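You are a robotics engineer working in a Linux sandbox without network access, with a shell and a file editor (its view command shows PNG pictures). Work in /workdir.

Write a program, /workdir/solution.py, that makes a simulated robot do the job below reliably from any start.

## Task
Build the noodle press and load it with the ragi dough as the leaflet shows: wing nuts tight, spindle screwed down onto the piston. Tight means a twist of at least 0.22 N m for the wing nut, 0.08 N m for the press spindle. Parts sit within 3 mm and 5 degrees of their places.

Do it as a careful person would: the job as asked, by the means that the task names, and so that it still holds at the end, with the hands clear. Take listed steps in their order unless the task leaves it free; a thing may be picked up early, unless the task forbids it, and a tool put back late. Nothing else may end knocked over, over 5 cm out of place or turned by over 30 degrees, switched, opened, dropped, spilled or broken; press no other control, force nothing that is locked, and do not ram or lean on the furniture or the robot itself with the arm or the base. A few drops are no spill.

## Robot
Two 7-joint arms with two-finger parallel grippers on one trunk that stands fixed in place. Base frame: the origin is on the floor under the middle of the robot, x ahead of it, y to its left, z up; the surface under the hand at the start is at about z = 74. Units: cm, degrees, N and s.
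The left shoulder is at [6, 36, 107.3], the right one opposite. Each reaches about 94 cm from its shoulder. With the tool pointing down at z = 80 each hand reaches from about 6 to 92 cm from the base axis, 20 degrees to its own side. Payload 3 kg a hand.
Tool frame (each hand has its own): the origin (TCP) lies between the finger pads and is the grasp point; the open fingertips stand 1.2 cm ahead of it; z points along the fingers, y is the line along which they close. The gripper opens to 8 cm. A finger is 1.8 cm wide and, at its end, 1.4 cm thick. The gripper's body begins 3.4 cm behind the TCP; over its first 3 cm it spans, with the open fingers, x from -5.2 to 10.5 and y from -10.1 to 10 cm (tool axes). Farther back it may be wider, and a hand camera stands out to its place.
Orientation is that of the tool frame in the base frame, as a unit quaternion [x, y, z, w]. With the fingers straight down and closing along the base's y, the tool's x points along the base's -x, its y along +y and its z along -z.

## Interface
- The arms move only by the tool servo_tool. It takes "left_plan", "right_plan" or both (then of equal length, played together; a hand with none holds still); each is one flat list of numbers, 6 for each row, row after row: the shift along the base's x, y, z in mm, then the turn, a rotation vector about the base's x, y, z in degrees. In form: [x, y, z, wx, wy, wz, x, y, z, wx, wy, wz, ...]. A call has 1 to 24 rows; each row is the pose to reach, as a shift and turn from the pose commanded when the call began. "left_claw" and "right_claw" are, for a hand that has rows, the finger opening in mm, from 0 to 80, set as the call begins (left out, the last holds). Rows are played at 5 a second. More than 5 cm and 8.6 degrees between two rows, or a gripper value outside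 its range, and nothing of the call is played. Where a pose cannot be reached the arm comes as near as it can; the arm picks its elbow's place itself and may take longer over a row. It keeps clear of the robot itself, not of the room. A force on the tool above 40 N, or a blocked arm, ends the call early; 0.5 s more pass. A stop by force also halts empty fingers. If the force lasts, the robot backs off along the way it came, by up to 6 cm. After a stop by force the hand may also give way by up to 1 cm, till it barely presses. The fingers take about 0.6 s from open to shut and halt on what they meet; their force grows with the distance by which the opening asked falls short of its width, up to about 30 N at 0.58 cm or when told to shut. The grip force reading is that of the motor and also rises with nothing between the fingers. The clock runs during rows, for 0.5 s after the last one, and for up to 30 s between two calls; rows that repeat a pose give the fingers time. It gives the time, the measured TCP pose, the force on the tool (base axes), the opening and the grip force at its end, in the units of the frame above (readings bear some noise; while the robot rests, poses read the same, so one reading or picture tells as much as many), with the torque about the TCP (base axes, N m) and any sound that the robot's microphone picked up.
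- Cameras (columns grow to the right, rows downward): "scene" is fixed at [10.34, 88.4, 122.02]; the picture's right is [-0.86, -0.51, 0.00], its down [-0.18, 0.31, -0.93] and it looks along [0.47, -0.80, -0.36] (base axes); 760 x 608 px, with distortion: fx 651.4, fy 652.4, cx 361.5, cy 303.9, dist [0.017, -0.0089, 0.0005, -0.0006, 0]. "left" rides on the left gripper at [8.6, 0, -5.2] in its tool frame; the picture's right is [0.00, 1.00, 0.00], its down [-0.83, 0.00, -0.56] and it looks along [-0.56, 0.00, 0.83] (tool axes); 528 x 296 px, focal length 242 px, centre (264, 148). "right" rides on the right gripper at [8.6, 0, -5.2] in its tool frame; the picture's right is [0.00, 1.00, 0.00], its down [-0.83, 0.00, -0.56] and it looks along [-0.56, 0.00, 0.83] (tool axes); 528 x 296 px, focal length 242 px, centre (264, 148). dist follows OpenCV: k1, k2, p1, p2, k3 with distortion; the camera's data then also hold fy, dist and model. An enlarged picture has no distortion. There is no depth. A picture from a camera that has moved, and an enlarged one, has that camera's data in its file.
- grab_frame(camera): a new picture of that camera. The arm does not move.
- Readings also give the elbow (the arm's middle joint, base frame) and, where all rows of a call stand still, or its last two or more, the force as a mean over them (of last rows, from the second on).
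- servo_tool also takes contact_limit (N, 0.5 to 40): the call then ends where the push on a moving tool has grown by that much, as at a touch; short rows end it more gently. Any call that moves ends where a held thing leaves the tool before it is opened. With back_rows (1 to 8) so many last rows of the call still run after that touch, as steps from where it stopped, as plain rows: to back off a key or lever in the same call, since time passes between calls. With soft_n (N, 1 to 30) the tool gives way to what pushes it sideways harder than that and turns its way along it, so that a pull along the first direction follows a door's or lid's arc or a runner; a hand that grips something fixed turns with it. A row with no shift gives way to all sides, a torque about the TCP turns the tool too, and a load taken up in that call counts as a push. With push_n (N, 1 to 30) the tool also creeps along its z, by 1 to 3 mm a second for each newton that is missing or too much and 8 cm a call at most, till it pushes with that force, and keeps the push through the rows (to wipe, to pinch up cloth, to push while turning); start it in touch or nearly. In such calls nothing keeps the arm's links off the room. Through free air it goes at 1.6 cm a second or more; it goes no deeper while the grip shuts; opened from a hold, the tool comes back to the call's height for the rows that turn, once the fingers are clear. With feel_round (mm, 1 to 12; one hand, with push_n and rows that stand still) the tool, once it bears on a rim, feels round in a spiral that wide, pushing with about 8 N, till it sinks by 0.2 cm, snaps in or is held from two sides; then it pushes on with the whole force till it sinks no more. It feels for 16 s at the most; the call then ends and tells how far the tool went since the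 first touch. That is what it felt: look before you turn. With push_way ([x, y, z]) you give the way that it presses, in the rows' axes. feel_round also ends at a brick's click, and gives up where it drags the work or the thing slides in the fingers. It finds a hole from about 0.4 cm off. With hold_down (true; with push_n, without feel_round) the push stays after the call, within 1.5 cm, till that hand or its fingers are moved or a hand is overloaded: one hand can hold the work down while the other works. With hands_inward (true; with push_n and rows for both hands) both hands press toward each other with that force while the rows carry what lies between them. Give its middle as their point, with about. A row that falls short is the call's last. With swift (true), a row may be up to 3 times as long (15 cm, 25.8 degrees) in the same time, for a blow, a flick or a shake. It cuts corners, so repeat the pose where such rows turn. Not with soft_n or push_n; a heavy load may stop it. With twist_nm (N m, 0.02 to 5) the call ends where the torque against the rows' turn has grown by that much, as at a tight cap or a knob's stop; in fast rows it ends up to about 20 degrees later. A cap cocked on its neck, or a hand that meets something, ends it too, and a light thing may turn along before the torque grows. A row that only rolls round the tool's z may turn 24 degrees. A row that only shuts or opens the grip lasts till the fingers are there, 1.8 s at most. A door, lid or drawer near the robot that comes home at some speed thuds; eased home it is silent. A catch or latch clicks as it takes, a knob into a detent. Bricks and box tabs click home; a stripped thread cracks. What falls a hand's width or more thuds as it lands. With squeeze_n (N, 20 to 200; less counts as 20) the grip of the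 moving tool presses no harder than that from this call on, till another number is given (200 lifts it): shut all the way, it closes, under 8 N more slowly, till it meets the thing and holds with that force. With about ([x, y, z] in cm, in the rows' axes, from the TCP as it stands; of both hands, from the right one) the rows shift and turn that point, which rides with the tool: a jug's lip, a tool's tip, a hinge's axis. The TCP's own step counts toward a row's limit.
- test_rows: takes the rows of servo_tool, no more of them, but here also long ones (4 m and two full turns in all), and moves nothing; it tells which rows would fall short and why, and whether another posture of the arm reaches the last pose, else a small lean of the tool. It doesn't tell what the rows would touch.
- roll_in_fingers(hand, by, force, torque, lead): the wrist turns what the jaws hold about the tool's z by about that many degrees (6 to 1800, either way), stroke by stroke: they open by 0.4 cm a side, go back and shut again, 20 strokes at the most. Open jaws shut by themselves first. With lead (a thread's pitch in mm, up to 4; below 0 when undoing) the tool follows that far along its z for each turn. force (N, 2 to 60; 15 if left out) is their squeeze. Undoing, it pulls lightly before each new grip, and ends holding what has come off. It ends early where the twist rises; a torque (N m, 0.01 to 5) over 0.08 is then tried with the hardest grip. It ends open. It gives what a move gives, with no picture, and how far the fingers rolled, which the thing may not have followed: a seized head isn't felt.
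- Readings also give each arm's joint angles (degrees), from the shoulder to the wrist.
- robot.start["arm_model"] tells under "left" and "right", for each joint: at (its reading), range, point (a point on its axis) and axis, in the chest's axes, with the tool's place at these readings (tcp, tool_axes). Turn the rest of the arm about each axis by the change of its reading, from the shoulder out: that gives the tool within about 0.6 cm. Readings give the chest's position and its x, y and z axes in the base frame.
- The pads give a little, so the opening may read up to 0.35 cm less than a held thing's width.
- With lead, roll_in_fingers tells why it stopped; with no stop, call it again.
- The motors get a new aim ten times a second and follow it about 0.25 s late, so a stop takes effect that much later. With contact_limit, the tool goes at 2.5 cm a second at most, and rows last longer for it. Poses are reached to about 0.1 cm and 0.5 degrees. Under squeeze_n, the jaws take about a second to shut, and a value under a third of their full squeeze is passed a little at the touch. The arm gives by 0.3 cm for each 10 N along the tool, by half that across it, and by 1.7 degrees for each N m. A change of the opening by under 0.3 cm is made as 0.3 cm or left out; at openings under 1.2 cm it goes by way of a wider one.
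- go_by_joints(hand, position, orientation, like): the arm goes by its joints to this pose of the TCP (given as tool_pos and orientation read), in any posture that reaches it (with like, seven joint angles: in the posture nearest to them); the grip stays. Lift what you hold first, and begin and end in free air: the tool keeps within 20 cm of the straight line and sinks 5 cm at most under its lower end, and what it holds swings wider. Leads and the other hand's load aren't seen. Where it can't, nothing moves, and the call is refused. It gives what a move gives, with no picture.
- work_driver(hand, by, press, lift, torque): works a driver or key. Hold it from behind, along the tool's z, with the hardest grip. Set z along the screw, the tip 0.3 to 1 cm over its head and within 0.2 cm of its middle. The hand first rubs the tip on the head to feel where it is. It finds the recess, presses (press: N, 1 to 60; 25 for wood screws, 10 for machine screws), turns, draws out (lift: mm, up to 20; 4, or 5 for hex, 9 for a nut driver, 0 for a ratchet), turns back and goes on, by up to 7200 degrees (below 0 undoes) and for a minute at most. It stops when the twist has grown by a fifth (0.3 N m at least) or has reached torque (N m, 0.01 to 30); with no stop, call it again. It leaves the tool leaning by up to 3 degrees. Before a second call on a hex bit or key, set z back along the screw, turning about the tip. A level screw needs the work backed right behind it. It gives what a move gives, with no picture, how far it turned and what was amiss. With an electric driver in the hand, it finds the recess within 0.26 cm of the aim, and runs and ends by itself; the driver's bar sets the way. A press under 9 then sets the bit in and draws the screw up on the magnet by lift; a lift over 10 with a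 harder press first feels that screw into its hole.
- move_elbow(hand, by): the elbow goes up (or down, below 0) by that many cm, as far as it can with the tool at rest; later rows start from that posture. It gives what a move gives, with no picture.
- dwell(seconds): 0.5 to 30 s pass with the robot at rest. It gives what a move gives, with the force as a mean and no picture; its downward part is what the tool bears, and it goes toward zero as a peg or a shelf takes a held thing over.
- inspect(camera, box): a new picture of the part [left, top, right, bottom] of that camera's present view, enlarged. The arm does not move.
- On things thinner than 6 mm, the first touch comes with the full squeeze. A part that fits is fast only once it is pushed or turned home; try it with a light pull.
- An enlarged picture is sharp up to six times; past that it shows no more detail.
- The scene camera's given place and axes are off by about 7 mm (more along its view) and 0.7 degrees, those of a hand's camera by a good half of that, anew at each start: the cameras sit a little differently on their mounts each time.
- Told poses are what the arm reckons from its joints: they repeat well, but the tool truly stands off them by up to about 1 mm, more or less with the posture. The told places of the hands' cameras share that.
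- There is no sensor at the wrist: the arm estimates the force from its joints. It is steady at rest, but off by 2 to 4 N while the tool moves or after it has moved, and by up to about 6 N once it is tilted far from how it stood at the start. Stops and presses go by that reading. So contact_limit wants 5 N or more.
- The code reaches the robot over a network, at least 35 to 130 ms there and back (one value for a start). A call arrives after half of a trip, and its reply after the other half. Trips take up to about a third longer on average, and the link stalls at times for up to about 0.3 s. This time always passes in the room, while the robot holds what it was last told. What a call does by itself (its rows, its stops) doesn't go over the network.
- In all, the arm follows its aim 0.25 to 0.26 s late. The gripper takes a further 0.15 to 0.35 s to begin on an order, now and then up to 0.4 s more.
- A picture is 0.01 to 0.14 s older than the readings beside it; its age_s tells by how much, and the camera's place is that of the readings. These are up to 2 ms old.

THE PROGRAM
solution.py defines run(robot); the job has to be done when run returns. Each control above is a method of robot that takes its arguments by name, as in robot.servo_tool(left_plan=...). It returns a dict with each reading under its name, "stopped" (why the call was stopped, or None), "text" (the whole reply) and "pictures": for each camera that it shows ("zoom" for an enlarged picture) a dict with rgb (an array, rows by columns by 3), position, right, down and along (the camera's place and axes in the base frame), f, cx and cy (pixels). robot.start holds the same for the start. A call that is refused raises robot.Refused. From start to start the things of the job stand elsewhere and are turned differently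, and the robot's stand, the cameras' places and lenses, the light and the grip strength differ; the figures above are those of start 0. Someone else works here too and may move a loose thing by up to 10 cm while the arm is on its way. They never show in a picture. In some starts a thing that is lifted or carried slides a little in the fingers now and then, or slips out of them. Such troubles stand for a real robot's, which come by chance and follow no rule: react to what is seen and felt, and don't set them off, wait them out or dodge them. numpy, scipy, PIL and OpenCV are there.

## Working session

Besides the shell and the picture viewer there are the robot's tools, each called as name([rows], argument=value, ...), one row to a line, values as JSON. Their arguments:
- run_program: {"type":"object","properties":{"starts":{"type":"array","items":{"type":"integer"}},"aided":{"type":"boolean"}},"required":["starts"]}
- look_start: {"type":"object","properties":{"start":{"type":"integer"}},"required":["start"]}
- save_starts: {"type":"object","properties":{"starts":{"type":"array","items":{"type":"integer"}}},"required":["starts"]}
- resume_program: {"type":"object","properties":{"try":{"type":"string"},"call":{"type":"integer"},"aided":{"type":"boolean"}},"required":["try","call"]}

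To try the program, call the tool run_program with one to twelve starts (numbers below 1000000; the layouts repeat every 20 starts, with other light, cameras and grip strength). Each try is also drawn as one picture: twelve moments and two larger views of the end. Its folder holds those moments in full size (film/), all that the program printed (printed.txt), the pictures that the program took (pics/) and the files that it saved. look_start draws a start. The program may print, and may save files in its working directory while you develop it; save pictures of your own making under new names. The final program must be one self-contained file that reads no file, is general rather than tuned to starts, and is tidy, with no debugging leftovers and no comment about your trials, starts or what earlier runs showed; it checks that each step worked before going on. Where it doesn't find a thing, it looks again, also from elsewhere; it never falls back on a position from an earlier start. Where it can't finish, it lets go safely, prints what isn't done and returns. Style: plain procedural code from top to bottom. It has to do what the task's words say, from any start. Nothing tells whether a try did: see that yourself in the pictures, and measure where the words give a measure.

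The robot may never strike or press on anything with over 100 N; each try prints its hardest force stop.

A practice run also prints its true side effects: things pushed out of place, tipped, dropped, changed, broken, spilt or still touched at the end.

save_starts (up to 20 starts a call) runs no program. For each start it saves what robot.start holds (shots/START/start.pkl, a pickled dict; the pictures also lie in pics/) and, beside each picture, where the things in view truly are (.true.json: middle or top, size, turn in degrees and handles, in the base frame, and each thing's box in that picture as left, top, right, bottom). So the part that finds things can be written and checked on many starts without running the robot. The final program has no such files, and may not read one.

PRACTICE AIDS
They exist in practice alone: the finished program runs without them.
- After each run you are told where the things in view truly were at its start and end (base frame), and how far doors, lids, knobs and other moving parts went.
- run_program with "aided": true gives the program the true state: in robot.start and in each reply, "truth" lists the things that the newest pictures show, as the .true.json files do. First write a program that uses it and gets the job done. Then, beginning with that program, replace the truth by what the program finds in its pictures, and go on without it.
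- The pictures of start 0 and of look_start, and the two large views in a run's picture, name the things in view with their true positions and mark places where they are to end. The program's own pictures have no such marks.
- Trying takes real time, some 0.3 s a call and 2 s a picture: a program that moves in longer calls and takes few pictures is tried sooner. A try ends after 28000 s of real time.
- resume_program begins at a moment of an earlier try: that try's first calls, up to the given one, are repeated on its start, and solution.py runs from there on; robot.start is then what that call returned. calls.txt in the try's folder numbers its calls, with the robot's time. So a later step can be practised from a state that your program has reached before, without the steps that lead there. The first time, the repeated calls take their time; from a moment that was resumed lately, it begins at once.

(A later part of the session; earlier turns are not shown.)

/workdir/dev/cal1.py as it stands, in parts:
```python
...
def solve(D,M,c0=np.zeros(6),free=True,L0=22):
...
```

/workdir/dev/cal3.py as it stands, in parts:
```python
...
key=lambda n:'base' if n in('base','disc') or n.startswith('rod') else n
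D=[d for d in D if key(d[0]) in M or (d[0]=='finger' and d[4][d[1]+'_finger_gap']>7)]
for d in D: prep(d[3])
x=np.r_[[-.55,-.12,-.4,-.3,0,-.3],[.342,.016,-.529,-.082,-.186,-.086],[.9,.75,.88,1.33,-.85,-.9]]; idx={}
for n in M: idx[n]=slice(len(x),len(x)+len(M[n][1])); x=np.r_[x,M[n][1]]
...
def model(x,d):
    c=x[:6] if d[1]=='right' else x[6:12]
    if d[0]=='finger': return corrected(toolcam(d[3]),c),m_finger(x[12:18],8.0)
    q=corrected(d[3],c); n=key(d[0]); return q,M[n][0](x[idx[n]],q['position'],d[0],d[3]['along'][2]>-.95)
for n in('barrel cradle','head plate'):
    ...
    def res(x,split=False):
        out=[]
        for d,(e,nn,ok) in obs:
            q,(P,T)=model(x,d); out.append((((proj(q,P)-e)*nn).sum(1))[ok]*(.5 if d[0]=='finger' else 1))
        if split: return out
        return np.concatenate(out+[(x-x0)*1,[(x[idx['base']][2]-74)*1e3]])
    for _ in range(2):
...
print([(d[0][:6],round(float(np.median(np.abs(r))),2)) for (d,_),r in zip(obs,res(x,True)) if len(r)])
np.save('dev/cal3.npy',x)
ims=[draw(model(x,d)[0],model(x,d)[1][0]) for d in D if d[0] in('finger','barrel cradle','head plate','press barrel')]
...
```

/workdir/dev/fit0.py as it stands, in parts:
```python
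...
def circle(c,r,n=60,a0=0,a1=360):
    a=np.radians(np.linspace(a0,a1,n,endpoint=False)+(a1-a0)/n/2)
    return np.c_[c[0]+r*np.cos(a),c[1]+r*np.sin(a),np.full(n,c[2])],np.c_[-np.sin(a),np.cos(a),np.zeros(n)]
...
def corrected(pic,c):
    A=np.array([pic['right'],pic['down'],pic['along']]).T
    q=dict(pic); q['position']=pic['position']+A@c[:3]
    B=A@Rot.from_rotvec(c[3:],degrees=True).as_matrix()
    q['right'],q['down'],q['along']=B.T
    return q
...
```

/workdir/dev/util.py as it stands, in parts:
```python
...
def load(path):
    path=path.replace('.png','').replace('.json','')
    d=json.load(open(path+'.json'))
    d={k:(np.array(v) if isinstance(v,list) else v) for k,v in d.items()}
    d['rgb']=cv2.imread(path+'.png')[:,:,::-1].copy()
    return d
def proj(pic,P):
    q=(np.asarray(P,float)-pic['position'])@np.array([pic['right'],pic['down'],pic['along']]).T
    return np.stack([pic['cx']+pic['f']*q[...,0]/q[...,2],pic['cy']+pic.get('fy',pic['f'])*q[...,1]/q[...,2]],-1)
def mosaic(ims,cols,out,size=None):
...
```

```bash
cd /workdir; python3 - <<'E'
s=open('dev/cal3.py').read()
s=s.replace("D=[d for d in D if key(d[0]) in M or (d[0]=='finger' and d[4][d[1]+'_finger_gap']>7)]","D=[d for d in D if key(d[0]) in M]")
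s=s.replace("[.9,.75,.88,1.33,-.85,-.9]]","np.zeros(6)]")
s=s.replace("q=corrected(d[3],c); n=key","q=corrected(d[3],c); q['f']=q['f']*(1+x[12+(d[1]=='left')]/100); n=key")
s=s.replace("[(x[idx['base']][2]-74)*1e3]","[(x[idx['base']][2]-74)*1]")
s=s.replace("cal3.npy","cal4.npy")
s+='''
for (d,(e,nn,ok)),r in zip(obs,res(x,True)):
    if d[0]=='finger' or len(r)<10: continue
    q,(P,T)=model(x,d); dist=np.mean((P-q['position'])@q['along']); w=np.abs(r)<3
    s=np.linalg.lstsq(nn[ok][w],r[w],rcond=None)[0]
    print(d[1],d[0][:12].ljust(12),'shift mm',s*dist/q['f']*10,'rest px',np.median(np.abs(r-nn[ok]@s)).round(2),'dist',dist.round(1),d[4][d[1]+'_joint angles'])
'''
open('dev/cal4.py','w').write(s)
E
time OMP_NUM_THREADS=1 python3 dev/cal4.py | grep -v "^\[(" | cut -c1-150 | head -75
```

```text
[-0.491 -0.073 -0.061 -0.039 -0.108  0.07 ]
[ 0.317  0.103 -0.489  0.068 -0.149 -0.066]
[ 0.237 -1.219  0.     0.     0.     0.   ]
press barrel [ 72.109 -12.585  80.142   2.569   2.569   3.224  75.663  75.252]
noodle die [ 52.045 -22.753  75.32    2.343   2.193  74.257]
black press leg [ 61.833 -24.526  79.623   1.143   0.439  74.092]
steel press sleeve [ 78.881 -21.875  80.348   0.902   0.439  74.093]
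brass piston [69.676 -0.416 77.334  2.327  0.781 74.321 75.12 ]
ragi dough [49.706 -2.757 77.468  1.838 49.737 -2.687 74.747  4.197]
base [65.597 15.705 72.862 -0.878  6.845  0.266 15.109 14.777 14.04 ]
steel noodle dish [47.25  29.628 76.353  5.029  4.723]
barrel cradle [70.849 33.639 76.143  0.27   6.882  0.443  1.315  6.865  4.029  2.845 76.087  1.    -0.588 -0.189]
head plate [78.287 53.664 74.797 -9.915  6.852  0.435  1.311  6.821  2.615  0.741 76.024  1.714 -0.106  0.011]
right press barrel shift mm [-0.024 -0.079] rest px 0.19 dist 24.0 [18.4, 25.9, 3.1, 104.3, -1.7, 50.0, 22.2]
right press barrel shift mm [-0.058  0.022] rest px 0.31 dist 27.2 [-10.0, 22.2, 19.8, 114.6, 10.1, 37.6, -69.7]
right press barrel shift mm [0.032 0.023] rest px 0.11 dist 22.1 [6.3, 45.3, 3.5, 72.7, 29.0, 77.0, 58.6]
right noodle die   shift mm [-0.068 -0.047] rest px 0.11 dist 28.0 [12.8, -9.9, 6.3, 153.9, 2.5, 35.7, 17.1]
right noodle die   shift mm [0.178 0.055] rest px 0.22 dist 32.0 [20.0, -11.5, -24.8, 155.6, 18.5, 32.1, -90.3]
right noodle die   shift mm [0.252 0.106] rest px 0.32 dist 26.8 [18.1, 11.2, -16.1, 126.8, 35.7, 64.7, 40.1]
right ragi dough   shift mm [0.205 0.131] rest px 0.68 dist 27.5 [39.5, 3.9, 2.4, 137.0, -0.5, 38.9, 42.0]
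right ragi dough   shift mm [-0.047 -0.087] rest px 0.38 dist 31.0 [36.9, -7.1, -9.6, 154.1, 22.8, 23.2, -62.8]
right ragi dough   shift mm [-0.073  0.02 ] rest px 0.5 dist 26.5 [38.7, 14.4, -14.1, 123.6, 45.9, 55.9, 53.7]
right brass piston shift mm [-0.004  0.148] rest px 0.46 dist 27.2 [43.6, 30.7, -13.6, 97.4, 9.0, 53.0, 26.5]
right brass piston shift mm [ 0.007 -0.071] rest px 0.32 dist 30.8 [18.1, 20.4, 1.3, 115.7, 19.6, 35.7, -66.0]
right brass piston shift mm [-0.156 -0.217] rest px 0.55 dist 26.3 [25.3, 47.1, -10.3, 70.7, 41.3, 75.6, 62.5]
right black press  shift mm [0.102 0.038] rest px 0.14 dist 24.6 [30.7, 5.9, -17.7, 134.8, 2.9, 39.5, 10.6]
right black press  shift mm [-0.097 -0.02 ] rest px 0.25 dist 28.2 [14.5, 5.7, -17.2, 135.9, 26.8, 37.1, -93.7]
right black press  shift mm [-0.16   0.022] rest px 0.16 dist 22.6 [23.9, 27.9, -27.6, 104.3, 41.0, 76.0, 37.9]
right steel press  shift mm [-0.037  0.19 ] rest px 0.15 dist 24.0 [31.1, 34.7, -23.1, 93.2, 16.1, 55.6, 2.3]
right steel press  shift mm [ 0.072 -0.116] rest px 0.14 dist 27.4 [5.3, 30.8, -6.5, 98.0, 23.9, 48.4, -85.9]
right steel press  shift mm [-0.022 -0.475] rest px 0.32 dist 21.7 [3.5, 72.0, -12.6, 25.5, 40.1, 100.5, 59.2]
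right base         shift mm [-0.158 -0.195] rest px 0.4 dist 30.6 [55.8, 36.6, -14.8, 74.8, 9.1, 69.7, 40.7]
right base         shift mm [-0.478 -1.421] rest px 0.32 dist 30.5 [37.5, 21.6, -3.7, 105.1, 15.4, 42.4, -46.4]
right base         shift mm [ 0.194 -1.022] rest px 0.51 dist 30.7 [43.3, 62.7, -14.5, 27.5, 28.0, 91.6, 86.9]
right base         shift mm [ 0.074 -0.383] rest px 0.34 dist 30.7 [43.4, 62.1, -14.6, 28.4, 28.1, 91.4, 86.1]
left steel noodle shift mm [-0.08   0.109] rest px 0.28 dist 27.4 [6.7, -20.6, 4.5, 164.3, 2.6, 36.3, 8.9]
left steel noodle shift mm [-0.046 -0.134] rest px 0.49 dist 31.3 [-3.2, -22.3, 39.5, 163.0, -1.9, 32.7, 85.6]
left steel noodle shift mm [-0.012 -0.158] rest px 0.15 dist 26.3 [-2.0, 9.3, 22.9, 128.6, -24.9, 71.7, -24.5]
left barrel cradl shift mm [0.228 0.534] rest px 0.37 dist 26.5 [-10.3, 19.1, 13.1, 115.5, -5.9, 46.2, 6.4]
left barrel cradl shift mm [ 0.161 -0.289] rest px 0.38 dist 30.2 [11.4, 15.7, 3.3, 122.0, -24.1, 38.0, 83.2]
left barrel cradl shift mm [-0.092 -0.021] rest px 0.24 dist 26.5 [2.9, 49.7, 14.4, 64.6, -33.8, 92.4, -39.0]
left head plate   shift mm [ 0.079 -0.089] rest px 0.18 dist 27.6 [-23.1, 33.4, 10.4, 92.4, -7.0, 54.9, -10.3]
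left head plate   shift mm [0.216 0.084] rest px 0.22 dist 31.7 [-3.2, 22.9, -0.9, 112.2, -18.1, 35.7, 59.7]
left head plate   shift mm [-0.02  0.41] rest px 0.13 dist 27.1 [-4.2, 71.3, 4.6, 25.7, -29.6, 98.3, -50.2]
right base         shift mm [ 0.143 -0.36 ] rest px 0.35 dist 32.3 [36.5, 35.8, 12.4, 72.8, -7.5, 72.3, 48.9]
right disc         shift mm [-0.106 -0.27 ] rest px 0.39 dist 32.3 [36.5, 35.8, 12.4, 72.8, -7.5, 72.3, 48.9]
right rod0         shift mm [-0.102 -0.074] rest px 0.89 dist 27.6 [36.5, 35.8, 12.4, 72.8, -7.5, 72.3, 48.9]
right rod120       shift mm [-0.35  -0.358] rest px 1.04 dist 27.6 [36.5, 35.8, 12.4, 72.8, -7.5, 72.3, 48.9]
right rod240       shift mm [ 0.127 -0.106] rest px 1.0 dist 27.6 [36.5, 35.8, 12.4, 72.8, -7.5, 72.3, 48.9]
right base         shift mm [-0.323 -1.331] rest px 0.31 dist 33.7 [9.9, 18.7, 25.2, 107.1, 1.8, 43.5, -37.7]
right disc         shift mm [-0.497 -1.527] rest px 0.35 dist 33.7 [9.9, 18.7, 25.2, 107.1, 1.8, 43.5, -37.7]
right rod0         shift mm [ 0.007 -0.179] rest px 1.14 dist 30.0 [9.9, 18.7, 25.2, 107.1, 1.8, 43.5, -37.7]
right rod120       shift mm [-0.278  0.198] rest px 0.19 dist 30.0 [9.9, 18.7, 25.2, 107.1, 1.8, 43.5, -37.7]
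right rod240       shift mm [-0.36   0.304] rest px 0.17 dist 30.0 [9.9, 18.7, 25.2, 107.1, 1.8, 43.5, -37.7]
right base         shift mm [0.104 0.111] rest px 0.33 dist 32.5 [38.6, 60.8, 10.7, 27.5, 0.8, 93.0, 83.7]
right disc         shift mm [0.13  0.063] rest px 0.22 dist 32.5 [38.6, 60.8, 10.7, 27.5, 0.8, 93.0, 83.7]
right rod0         shift mm [-0.071  0.171] rest px 0.91 dist 27.3 [38.6, 60.8, 10.7, 27.5, 0.8, 93.0, 83.7]
right rod120       shift mm [0.203 0.223] rest px 0.22 dist 27.3 [38.6, 60.8, 10.7, 27.5, 0.8, 93.0, 83.7]
right rod240       shift mm [-0.015  0.007] rest px 0.69 dist 27.3 [38.6, 60.8, 10.7, 27.5, 0.8, 93.0, 83.7]
right base         shift mm [ 0.153 -0.108] rest px 0.3 dist 32.5 [38.6, 60.7, 10.7, 27.6, 0.7, 93.0, 83.7]
right disc         shift mm [0.22  0.236] rest px 0.19 dist 32.5 [38.6, 60.7, 10.7, 27.6, 0.7, 93.0, 83.7]
right rod0         shift mm [-0.051  0.152] rest px 0.92 dist 27.3 [38.6, 60.7, 10.7, 27.6, 0.7, 93.0, 83.7]
right rod120       shift mm [0.154 0.189] rest px 0.3 dist 27.3 [38.6, 60.7, 10.7, 27.6, 0.7, 93.0, 83.7]
right rod240       shift mm [-0.025  0.062] rest px 0.8 dist 27.3 [38.6, 60.7, 10.7, 27.6, 0.7, 93.0, 83.7]
right base         shift mm [0.128 0.311] rest px 0.28 dist 32.1 [38.5, 62.3, 11.2, 24.8, -0.1, 95.2, 76.8]
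right disc         shift mm [-0.061  0.237] rest px 0.25 dist 32.1 [38.5, 62.3, 11.2, 24.8, -0.1, 95.2, 76.8]
right rod0         shift mm [0.007 0.008] rest px 0.79 dist 26.9 [38.5, 62.3, 11.2, 24.8, -0.1, 95.2, 76.8]
right rod120       shift mm [0.066 0.208] rest px 0.59 dist 26.9 [38.5, 62.3, 11.2, 24.8, -0.1, 95.2, 76.8]
right rod240       shift mm [-0.087  0.06 ] rest px 0.36 dist 26.9 [38.5, 62.3, 11.2, 24.8, -0.1, 95.2, 76.8]
right base         shift mm [-0.204 -2.097] rest px 0.33 dist 39.8 [42.7, 15.1, 13.0, 103.2, -19.1, 54.6, 65.0]
right disc         shift mm [-0.007 -0.634] rest px 0.36 dist 39.8 [42.7, 15.1, 13.0, 103.2, -19.1, 54.6, 65.0]
right rod0         shift mm [ 0.072 -0.122] rest px 0.46 dist 36.1 [42.7, 15.1, 13.0, 103.2, -19.1, 54.6, 65.0]
right rod120       shift mm [-0.056  0.006] rest px 0.35 dist 36.1 [42.7, 15.1, 13.0, 103.2, -19.1, 54.6, 65.0]
right rod240       shift mm [-0.067 -0.076] rest px 0.57 dist 36.1 [42.7, 15.1, 13.0, 103.2, -19.1, 54.6, 65.0]
left base         shift mm [-0.144 -0.04 ] rest px 0.4 dist 32.8 [10.9, 2.7, 10.8, 120.6, -0.6, 56.8, 22.1]
real	0m34.128s
user	0m33.889s
sys	0m0.320s
```

```bash
cd /workdir; cat > dev/v3.py <<'E'
from fit0 import *
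D=pickle.load(open('runs/006_start7/D.pkl','rb'))
cr=np.array([-0.491,-0.073,-0.2,-0.039,-0.108,0.07]); cl=np.array([ 0.305,0.043,-0.497,-0.031,-0.117,-0.178])
def rect(q,o,ex,ey,half,s):
    a=(np.arange(int(2*half*s))+.5)/s-half
    P=np.array(o)+a[None,:,None]*np.array(ex)-a[:,None,None]*np.array(ey)
    uv=(proj(q,P)-.5).astype(np.float32)
    im=cv2.remap(q['rgb'][:,:,::-1].copy(),uv[...,0],uv[...,1],cv2.INTER_CUBIC)
    st=.5 if half<4 else 1
    for i in np.arange(-int(half),int(half)+.01,st):
        for j in np.arange(-int(half),int(half)+.01,st):
            cv2.circle(im,(int((i+half)*s),int((half-j)*s)),2 if i%1==0 and j%1==0 else 1,(0,0,255) if i and j else (255,0,0),-1)
    return im
if __name__=='__main__':
    ims=[]
    a=np.radians(175); ex=np.array([np.cos(a),np.sin(a),0]); ey=np.array([-ex[1],ex[0],0])
    for d in [d for d in D if d[0]=='wing nut']:
        ims.append(rect(corrected(d[3],cr),[58.8,-10.2,75.0],ex,ey,2.6,100))
    sp=[corrected(d[3],cl) for d in D if d[0]=='spindle']
    def tri(obs):
        A=0;b=0
        for q,u,v in obs:
            r=q['along']+q['right']*(u-q['cx'])/q['f']+q['down']*(v-q['cy'])/q['f']; r/=np.linalg.norm(r)
            M=np.eye(3)-np.outer(r,r); A=A+M; b=b+M@q['position']
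        return np.linalg.solve(A,b)
    F=lambda u,v:(527-u,295-v)
    top=tri([(sp[0],*F(787-528,1241-1184)),(sp[1],*F(1378-1056,1263-1184)),(sp[2],*F(181,1587-1480)),(sp[3],*F(702-528,1606-1480))]); print(top)
    for q in sp[:2]:
        d=q['position']-top; d[2]=0; d/=np.linalg.norm(d)
        ims.append(rect(q,[top[0],top[1],80],[-d[1],d[0],0],[0,0,1],6.5,40))
    ims.append(rect(sp[2],[top[0],top[1],top[2]-1],[1,0,0],[0,1,0],6.5,40))
    mosaic(ims,3,'/tmp/a.png')
E
python3 dev/v3.py
```

```text
[59.754 49.521 83.028]
```

View /tmp/a.png

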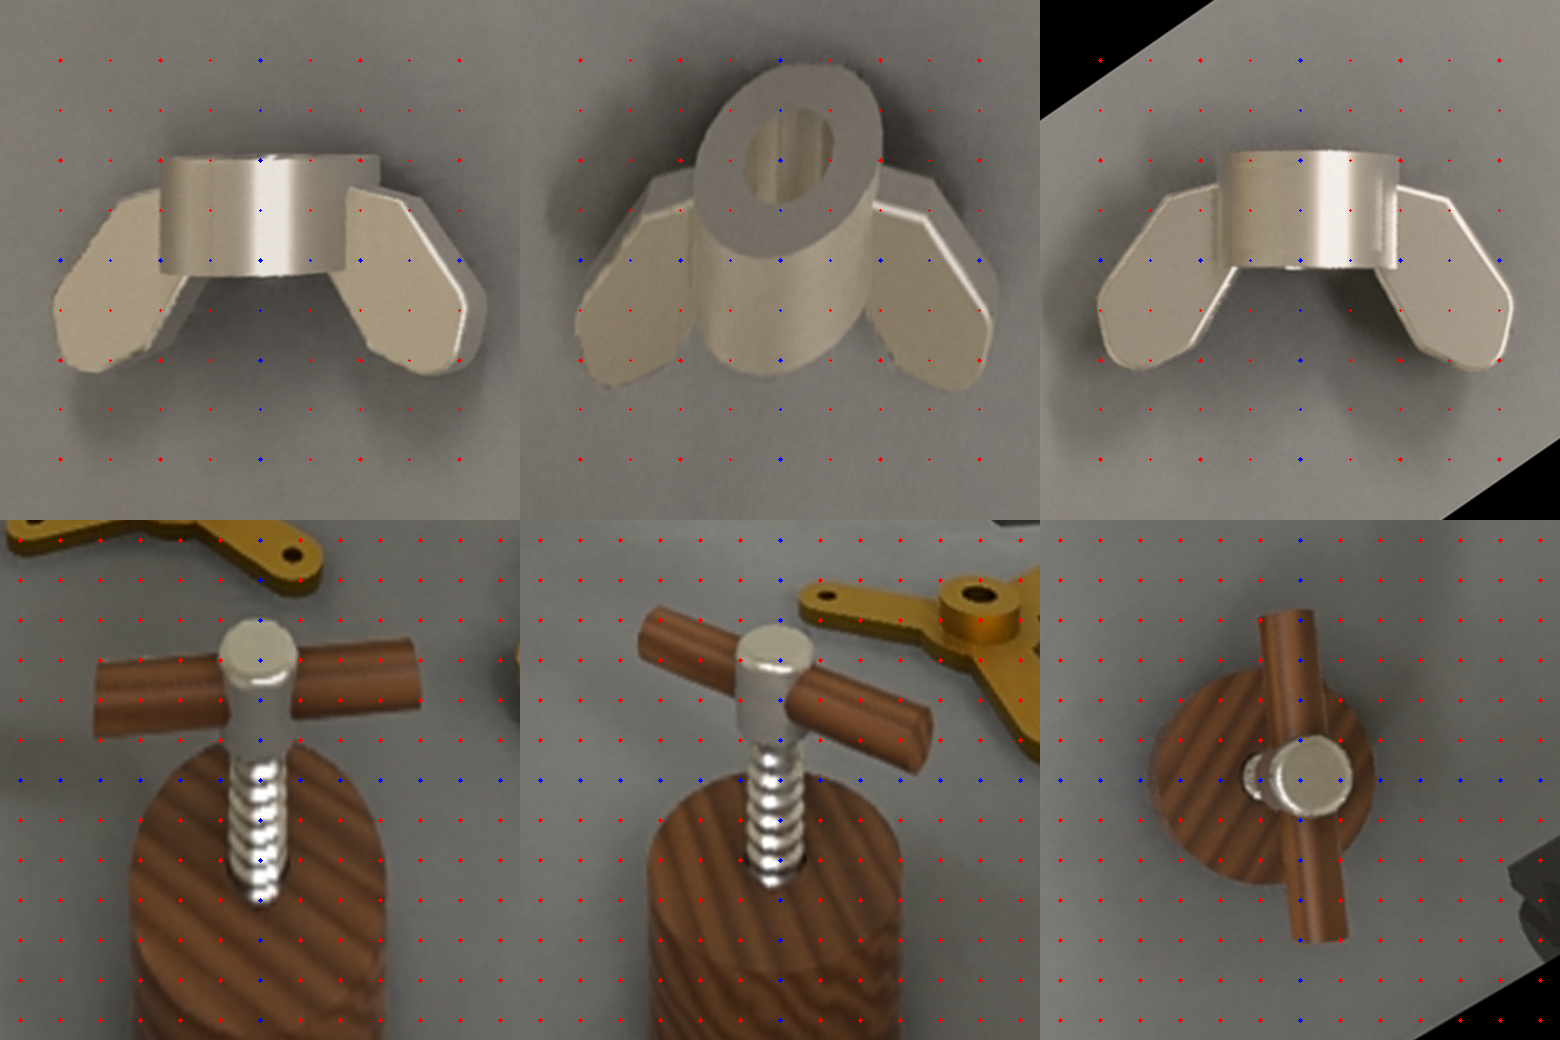

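```bash
cd /workdir; cat > dev/t2.py <<'E'
from fit0 import *
o=[]
for s in range(20):
    st=pickle.load(open(f'shots/{s}/start.pkl','rb'))
    for h in('left','right'):
        pic=st['pictures'][h]; R=Rot.from_quat(st[h+'_orientation']).as_matrix(); p=np.array(st[h+'_tool_pos'])
        o.append(np.r_[R.T@(pic['position']-p),R.T@pic['along']])
o=np.array(o); print(o[:8]); print(o.mean(0),o.std(0))
D=pickle.load(open('runs/007_start7/D.pkl','rb'))
for d in D[:35:2]:
    h=d[1]; R=Rot.from_quat(d[4][h+'_orientation']).as_matrix(); p=np.array(d[4][h+'_tool_pos'])
    print(d[0],p,d[3]['position'],R.T@(d[3]['position']-p),R.T@d[3]['along'])
E
python3 dev/t2.py
```

```text
[[ 8.58  -0.011 -5.29  -0.563 -0.001  0.826]
 [ 8.65   0.028 -5.23  -0.563 -0.001  0.827]
 [ 8.619 -0.057 -5.277 -0.562  0.002  0.827]
 [ 8.58   0.01  -5.233 -0.563  0.002  0.826]
 [ 8.69  -0.037 -5.26  -0.563 -0.     0.826]
 [ 8.63  -0.06  -5.24  -0.562 -0.001  0.827]
 [ 8.63  -0.043 -5.29  -0.562  0.001  0.827]
 [ 8.57   0.08  -5.25  -0.562  0.     0.827]]
[ 8.638 -0.006 -5.262 -0.562 -0.     0.827] [0.042 0.045 0.024 0.001 0.001 0.001]
base [ 57.26  15.66 103.59] [ 48.65  15.69 108.84] [ 8.62   0.037 -5.233] [-0.563  0.     0.827]
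rod0 [ 57.26  15.66 103.59] [ 48.66  15.68 108.84] [ 8.61   0.027 -5.233] [-0.563  0.     0.827]
rod240 [ 57.26  15.66 103.59] [ 48.65  15.7  108.83] [ 8.62   0.047 -5.223] [-0.563  0.001  0.827]
disc [ 60.65   2.01 102.11] [ 57.31  -7.03 104.87] [ 8.563  0.002 -5.212] [-0.561 -0.     0.828]
rod120 [ 60.65   2.01 102.11] [ 57.3   -7.03 104.87] [ 8.567  0.011 -5.213] [-0.561 -0.     0.828]
base [ 61.8   18.6  104.71] [ 55.97  23.5  111.37] [ 8.665  0.077 -5.222] [-0.562 -0.002  0.827]
rod0 [ 61.8   18.6  104.71] [ 55.97  23.49 111.37] [ 8.659  0.069 -5.223] [-0.562 -0.002  0.827]
rod240 [ 61.8   18.6  104.71] [ 55.97  23.49 111.37] [ 8.659  0.069 -5.223] [-0.562 -0.002  0.827]
disc [ 61.8   18.59 104.7 ] [ 55.97  23.48 111.37] [ 8.661  0.069 -5.233] [-0.562 -0.001  0.827]
rod120 [ 61.8   18.59 104.7 ] [ 55.97  23.48 111.37] [ 8.661  0.069 -5.233] [-0.563 -0.001  0.827]
base [ 61.82  18.1  104.41] [ 55.42  22.22 111.07] [ 8.646  0.031 -5.248] [-0.561 -0.002  0.828]
rod0 [ 61.82  18.1  104.41] [ 55.43  22.21 111.08] [ 8.634  0.028 -5.26 ] [-0.561 -0.001  0.828]
rod240 [ 61.82  18.1  104.41] [ 55.44  22.21 111.08] [ 8.626  0.033 -5.262] [-0.561 -0.002  0.828]
disc [ 46.48  15.65 106.  ] [ 36.8   15.68 108.84] [ 8.61   0.046 -5.258] [-0.56  -0.001  0.828]
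rod120 [ 46.48  15.65 106.  ] [ 36.78  15.67 108.84] [ 8.629  0.036 -5.263] [-0.56  -0.001  0.828]
finger [ 45.04 -29.98 105.  ] [ 40.9  -29.96 114.25] [ 8.689  0.032 -5.216] [-0.562 -0.001  0.827]
finger [ 45.04 -29.98 105.  ] [ 40.9  -29.96 114.25] [ 8.689  0.032 -5.216] [-0.562 -0.001  0.827]
finger [ 45.04 -29.98 105.01] [ 40.9  -29.96 114.25] [ 8.683  0.032 -5.208] [-0.562 -0.001  0.827]
```

```bash
cd /workdir; ls; ls dev runs; cat dev/base0.py; cat dev/util.py; cat dev/fit0.py
```

```text
dev
lay.py
pics
runs
shots
solution.py
start0
truth.py
dev:
base0.py
cal1.py
cal2.npy
cal2.py
cal3.npy
cal3.py
cal4.npy
cal4.py
e1.py
e2.py
e3.py
fit0.py
t1.py
t2.py
util.py
v1.py
v2.py
v3.py

runs:
002_start0
003_start0
004_start0
005_start7
006_start7
007_start11
007_start7
import numpy as np, cv2, time, pickle
from scipy.spatial.transform import Rotation as Rot
np.set_printoptions(precision=3,suppress=True,linewidth=200)
S={}
DOWN=np.diag([-1.,1,-1])
def rz(a): return Rot.from_euler('z',a,degrees=True).as_matrix()
def ry(a): return Rot.from_euler('y',a,degrees=True).as_matrix()
def rx(a): return Rot.from_euler('x',a,degrees=True).as_matrix()
def ori(yaw,tilt=0): return rz(yaw)@ry(tilt)@DOWN
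def call(name,**k):
    r=getattr(S['robot'],name)(**k)
    if 'left_tool_pos' in r: S['r']=r
    if r.get('stopped'): print('STOP',name,r['stopped'])
    return r
def pose(h):
    r=S['r']; return np.array(r[h+'_tool_pos']),Rot.from_quat(r[h+'_orientation']).as_matrix()
def goto(h,p,R=None,step=4.0,astep=7,claw=None,hold=0,**k):
    while True:
        p0,R0=pose(h)
        if R is None: R=R0
        d=np.array(p,float)-p0; w=Rot.from_matrix(R@R0.T).as_rotvec(degrees=True)
        n=int(max(1,np.ceil(np.linalg.norm(d)/step),np.ceil(np.linalg.norm(w)/astep)))
        m=min(n,24-hold)
        rows=[list(np.r_[d*10,w]*(i+1)/n) for i in range(m)]
        rows+=[rows[-1]]*hold
        a={h+'_plan':[float(x) for x in np.ravel(rows)]}
        if claw is not None: a[h+'_claw']=float(claw)
        r=call('servo_tool',**a,**k)
        if m==n or r['stopped']: return r
def rel(h,d,w=(0,0,0),n=1,claw=None,hold=0,**k):
    rows=[list(np.r_[np.array(d)*10,w]*(i+1)/n) for i in range(n)]
    rows+=[rows[-1]]*hold
    a={h+'_plan':[float(x) for x in np.ravel(rows)]}
    if claw is not None: a[h+'_claw']=float(claw)
    return call('servo_tool',**a,**k)
def proj(pic,P):
    q=(np.asarray(P,float)-pic['position'])@np.array([pic['right'],pic['down'],pic['along']]).T
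    return np.stack([pic['cx']+pic['f']*q[...,0]/q[...,2],pic['cy']+pic.get('fy',pic['f'])*q[...,1]/q[...,2]],-1)
def cam(h):
    if h=='scene': return S['robot'].start['pictures']['scene'] if 'scene' in S['robot'].start.get('pictures',{}) else S['scene']
    p,R=pose(h)
    return dict(position=p+R@[8.6,0,-5.2],right=R@[0,1,0],down=R@[-.8265,0,-.5629],along=R@[-.5629,0,.8265],f=241.9,cx=264,cy=148)
def zoom(h,P,size):
    c=cam(h); u,v=proj(c,P); dist=np.dot(np.array(P)-c['position'],c['along'])
    W,H=(760,608) if h=='scene' else (528,296)
    hh=min(H/2,max(size*c['f']/dist/2,H/12)); hw=hh*W/H
    u=np.clip(u,hw,W-hw); v=np.clip(v,hh,H-hh)
    return call('inspect',camera=h,box=[int(round(x)) for x in (u-hw,v-hh,u+hw,v+hh)])['pictures']['zoom']
def show(h,tag=''):
    r=S['r']; p,R=pose(h)
    print(tag,'t',r['clock'],'p',p,'rv',Rot.from_matrix(R@DOWN.T).as_rotvec(degrees=True),'F',r[h+'_ft_force'],'T',r[h+'_wrist_torque'],'gap',r[h+'_finger_gap'],'gf',r[h+'_finger_force'])
def extra(r):
    return ' | '.join(l for l in r['text'].split('\n') if not l.startswith(('left_','right_','chest','clock')))
def truth(name,i=0):
    return [t for t in S['r']['truth'] if t['name']==name][i]
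def init(robot):
    S['robot']=robot; S['r']=robot.start
import json,cv2,numpy as np,glob
from scipy.spatial.transform import Rotation as Rot
np.set_printoptions(precision=3,suppress=True,linewidth=200)
def load(path):
    path=path.replace('.png','').replace('.json','')
    d=json.load(open(path+'.json'))
    d={k:(np.array(v) if isinstance(v,list) else v) for k,v in d.items()}
    d['rgb']=cv2.imread(path+'.png')[:,:,::-1].copy()
    return d
def proj(pic,P):
    q=(np.asarray(P,float)-pic['position'])@np.array([pic['right'],pic['down'],pic['along']]).T
    return np.stack([pic['cx']+pic['f']*q[...,0]/q[...,2],pic['cy']+pic.get('fy',pic['f'])*q[...,1]/q[...,2]],-1)
def mosaic(ims,cols,out,size=None):
    if size is None: size=(max(i.shape[1] for i in ims),max(i.shape[0] for i in ims))
    t=[]
    for i in ims:
        s=min(size[0]/i.shape[1],size[1]/i.shape[0])
        j=cv2.resize(i,None,fx=s,fy=s,interpolation=cv2.INTER_AREA if s<1 else cv2.INTER_CUBIC) if s!=1 else i
        c=np.zeros((size[1],size[0],3),np.uint8); c[:min(j.shape[0],size[1]),:min(j.shape[1],size[0])]=j[:size[1],:size[0]]; t.append(c)
    while len(t)%cols: t.append(np.zeros_like(t[0]))
    cv2.imwrite(out,np.vstack([np.hstack(t[i:i+cols]) for i in range(0,len(t),cols)]))
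import sys,pickle; sys.path.insert(0,'dev')
from util import *
from scipy.optimize import least_squares
from scipy.ndimage import map_coordinates
def circle(c,r,n=60,a0=0,a1=360):
    a=np.radians(np.linspace(a0,a1,n,endpoint=False)+(a1-a0)/n/2)
    return np.c_[c[0]+r*np.cos(a),c[1]+r*np.sin(a),np.full(n,c[2])],np.c_[-np.sin(a),np.cos(a),np.zeros(n)]
def near(c,r,cam,n=30,half=70):
    a=np.degrees(np.arctan2(cam[1]-c[1],cam[0]-c[0])); return circle(c,r,n,a-half,a+half)
def line(p,q,n=12):
    t=(np.arange(n)[:,None]+.5)/n; p=np.array(p,float);q=np.array(q,float)
    return p+(q-p)*t,np.tile((q-p)/np.linalg.norm(q-p),(n,1))
def sides(c,r,z0,z1,cam,n=12):
    d=cam[:2]-c[:2]; a=np.arctan2(d[1],d[0]); b=np.arccos(min(1,r/np.linalg.norm(d)))
    return [line([c[0]+r*np.cos(a+s*b),c[1]+r*np.sin(a+s*b),z0],[c[0]+r*np.cos(a+s*b),c[1]+r*np.sin(a+s*b),z1],n) for s in(1,-1)]
def cat(L): return np.vstack([l[0] for l in L]),np.vstack([l[1] for l in L])
def corrected(pic,c):
    A=np.array([pic['right'],pic['down'],pic['along']]).T
    q=dict(pic); q['position']=pic['position']+A@c[:3]
    B=A@Rot.from_rotvec(c[3:],degrees=True).as_matrix()
    q['right'],q['down'],q['along']=B.T
    return q
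def prep(pic,s=1.0):
    if 'g' not in pic: pic['g']=cv2.GaussianBlur(np.log(pic['rgb'].astype(np.float32)+25),(0,0),s)
def search(pic,P,T,L):
    uv=proj(pic,P); t=proj(pic,P+T*.01)-uv; t/=np.linalg.norm(t,axis=1)[:,None]+1e-12; n=np.c_[-t[:,1],t[:,0]]
    s=np.arange(-L-1,L+1.01,.5)
    prof=0
    for k in(-1.5,0,1.5):
        xy=(uv[:,None]+n[:,None]*s[None,:,None]+t[:,None]*k-.5).astype(np.float32)
        prof=prof+cv2.remap(pic['g'],xy[...,0],xy[...,1],cv2.INTER_LINEAR,borderMode=cv2.BORDER_REPLICATE)/3
    g=np.linalg.norm(prof[:,2:]-prof[:,:-2],axis=2); s=s[1:-1]
    pk=(g[:,1:-1]>=g[:,2:])&(g[:,1:-1]>g[:,:-2])
    sc=np.where(pk,np.sqrt(g[:,1:-1])*np.exp(-.5*(s[1:-1]/(L*.7))**2),0)
    i=sc.argmax(1)+1; r=np.arange(len(i))
    a,b,c=g[r,i-1],g[r,i],g[r,i+1]
    off=s[i]+.25*(a-c)/np.minimum(a-2*b+c,-1e-9)
    H,W=pic['g'].shape[:2]
    ok=(sc.max(1)>0)&(b>.02)&(uv[:,0]>2)&(uv[:,0]<W-2)&(uv[:,1]>2)&(uv[:,1]<H-2)
    return uv+n*off[:,None],n,ok
def shift(pic,P,T,L):
    uv=proj(pic,P); t=proj(pic,P+T*.01)-uv; t/=np.linalg.norm(t,axis=1)[:,None]+1e-12; n=np.c_[-t[:,1],t[:,0]]
    g=cv2.GaussianBlur(pic['g'],(0,0),1.0); gx=cv2.Sobel(g,-1,1,0)/8; gy=cv2.Sobel(g,-1,0,1)/8
    d=np.mgrid[-L:L+1,-L:L+1].reshape(2,-1).T
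    xy=(uv[None]+d[:,None]-.5).astype(np.float32)
    a=cv2.remap(gx,xy[...,0],xy[...,1],cv2.INTER_LINEAR)*n[None,:,0,None]+cv2.remap(gy,xy[...,0],xy[...,1],cv2.INTER_LINEAR)*n[None,:,1,None]
    sc=np.sqrt(np.minimum(np.linalg.norm(a,axis=2),.15)).mean(1)
    return d[sc.argmax()]
def draw(pic,P,col=(0,0,255)):
    im=cv2.resize(pic['rgb'][:,:,::-1],None,fx=1,fy=1).copy()
    for u in proj(pic,P): cv2.circle(im,(int((u[0]-.5)*16),int((u[1]-.5)*16)),8,col,-1,cv2.LINE_AA,4)
    return im
```

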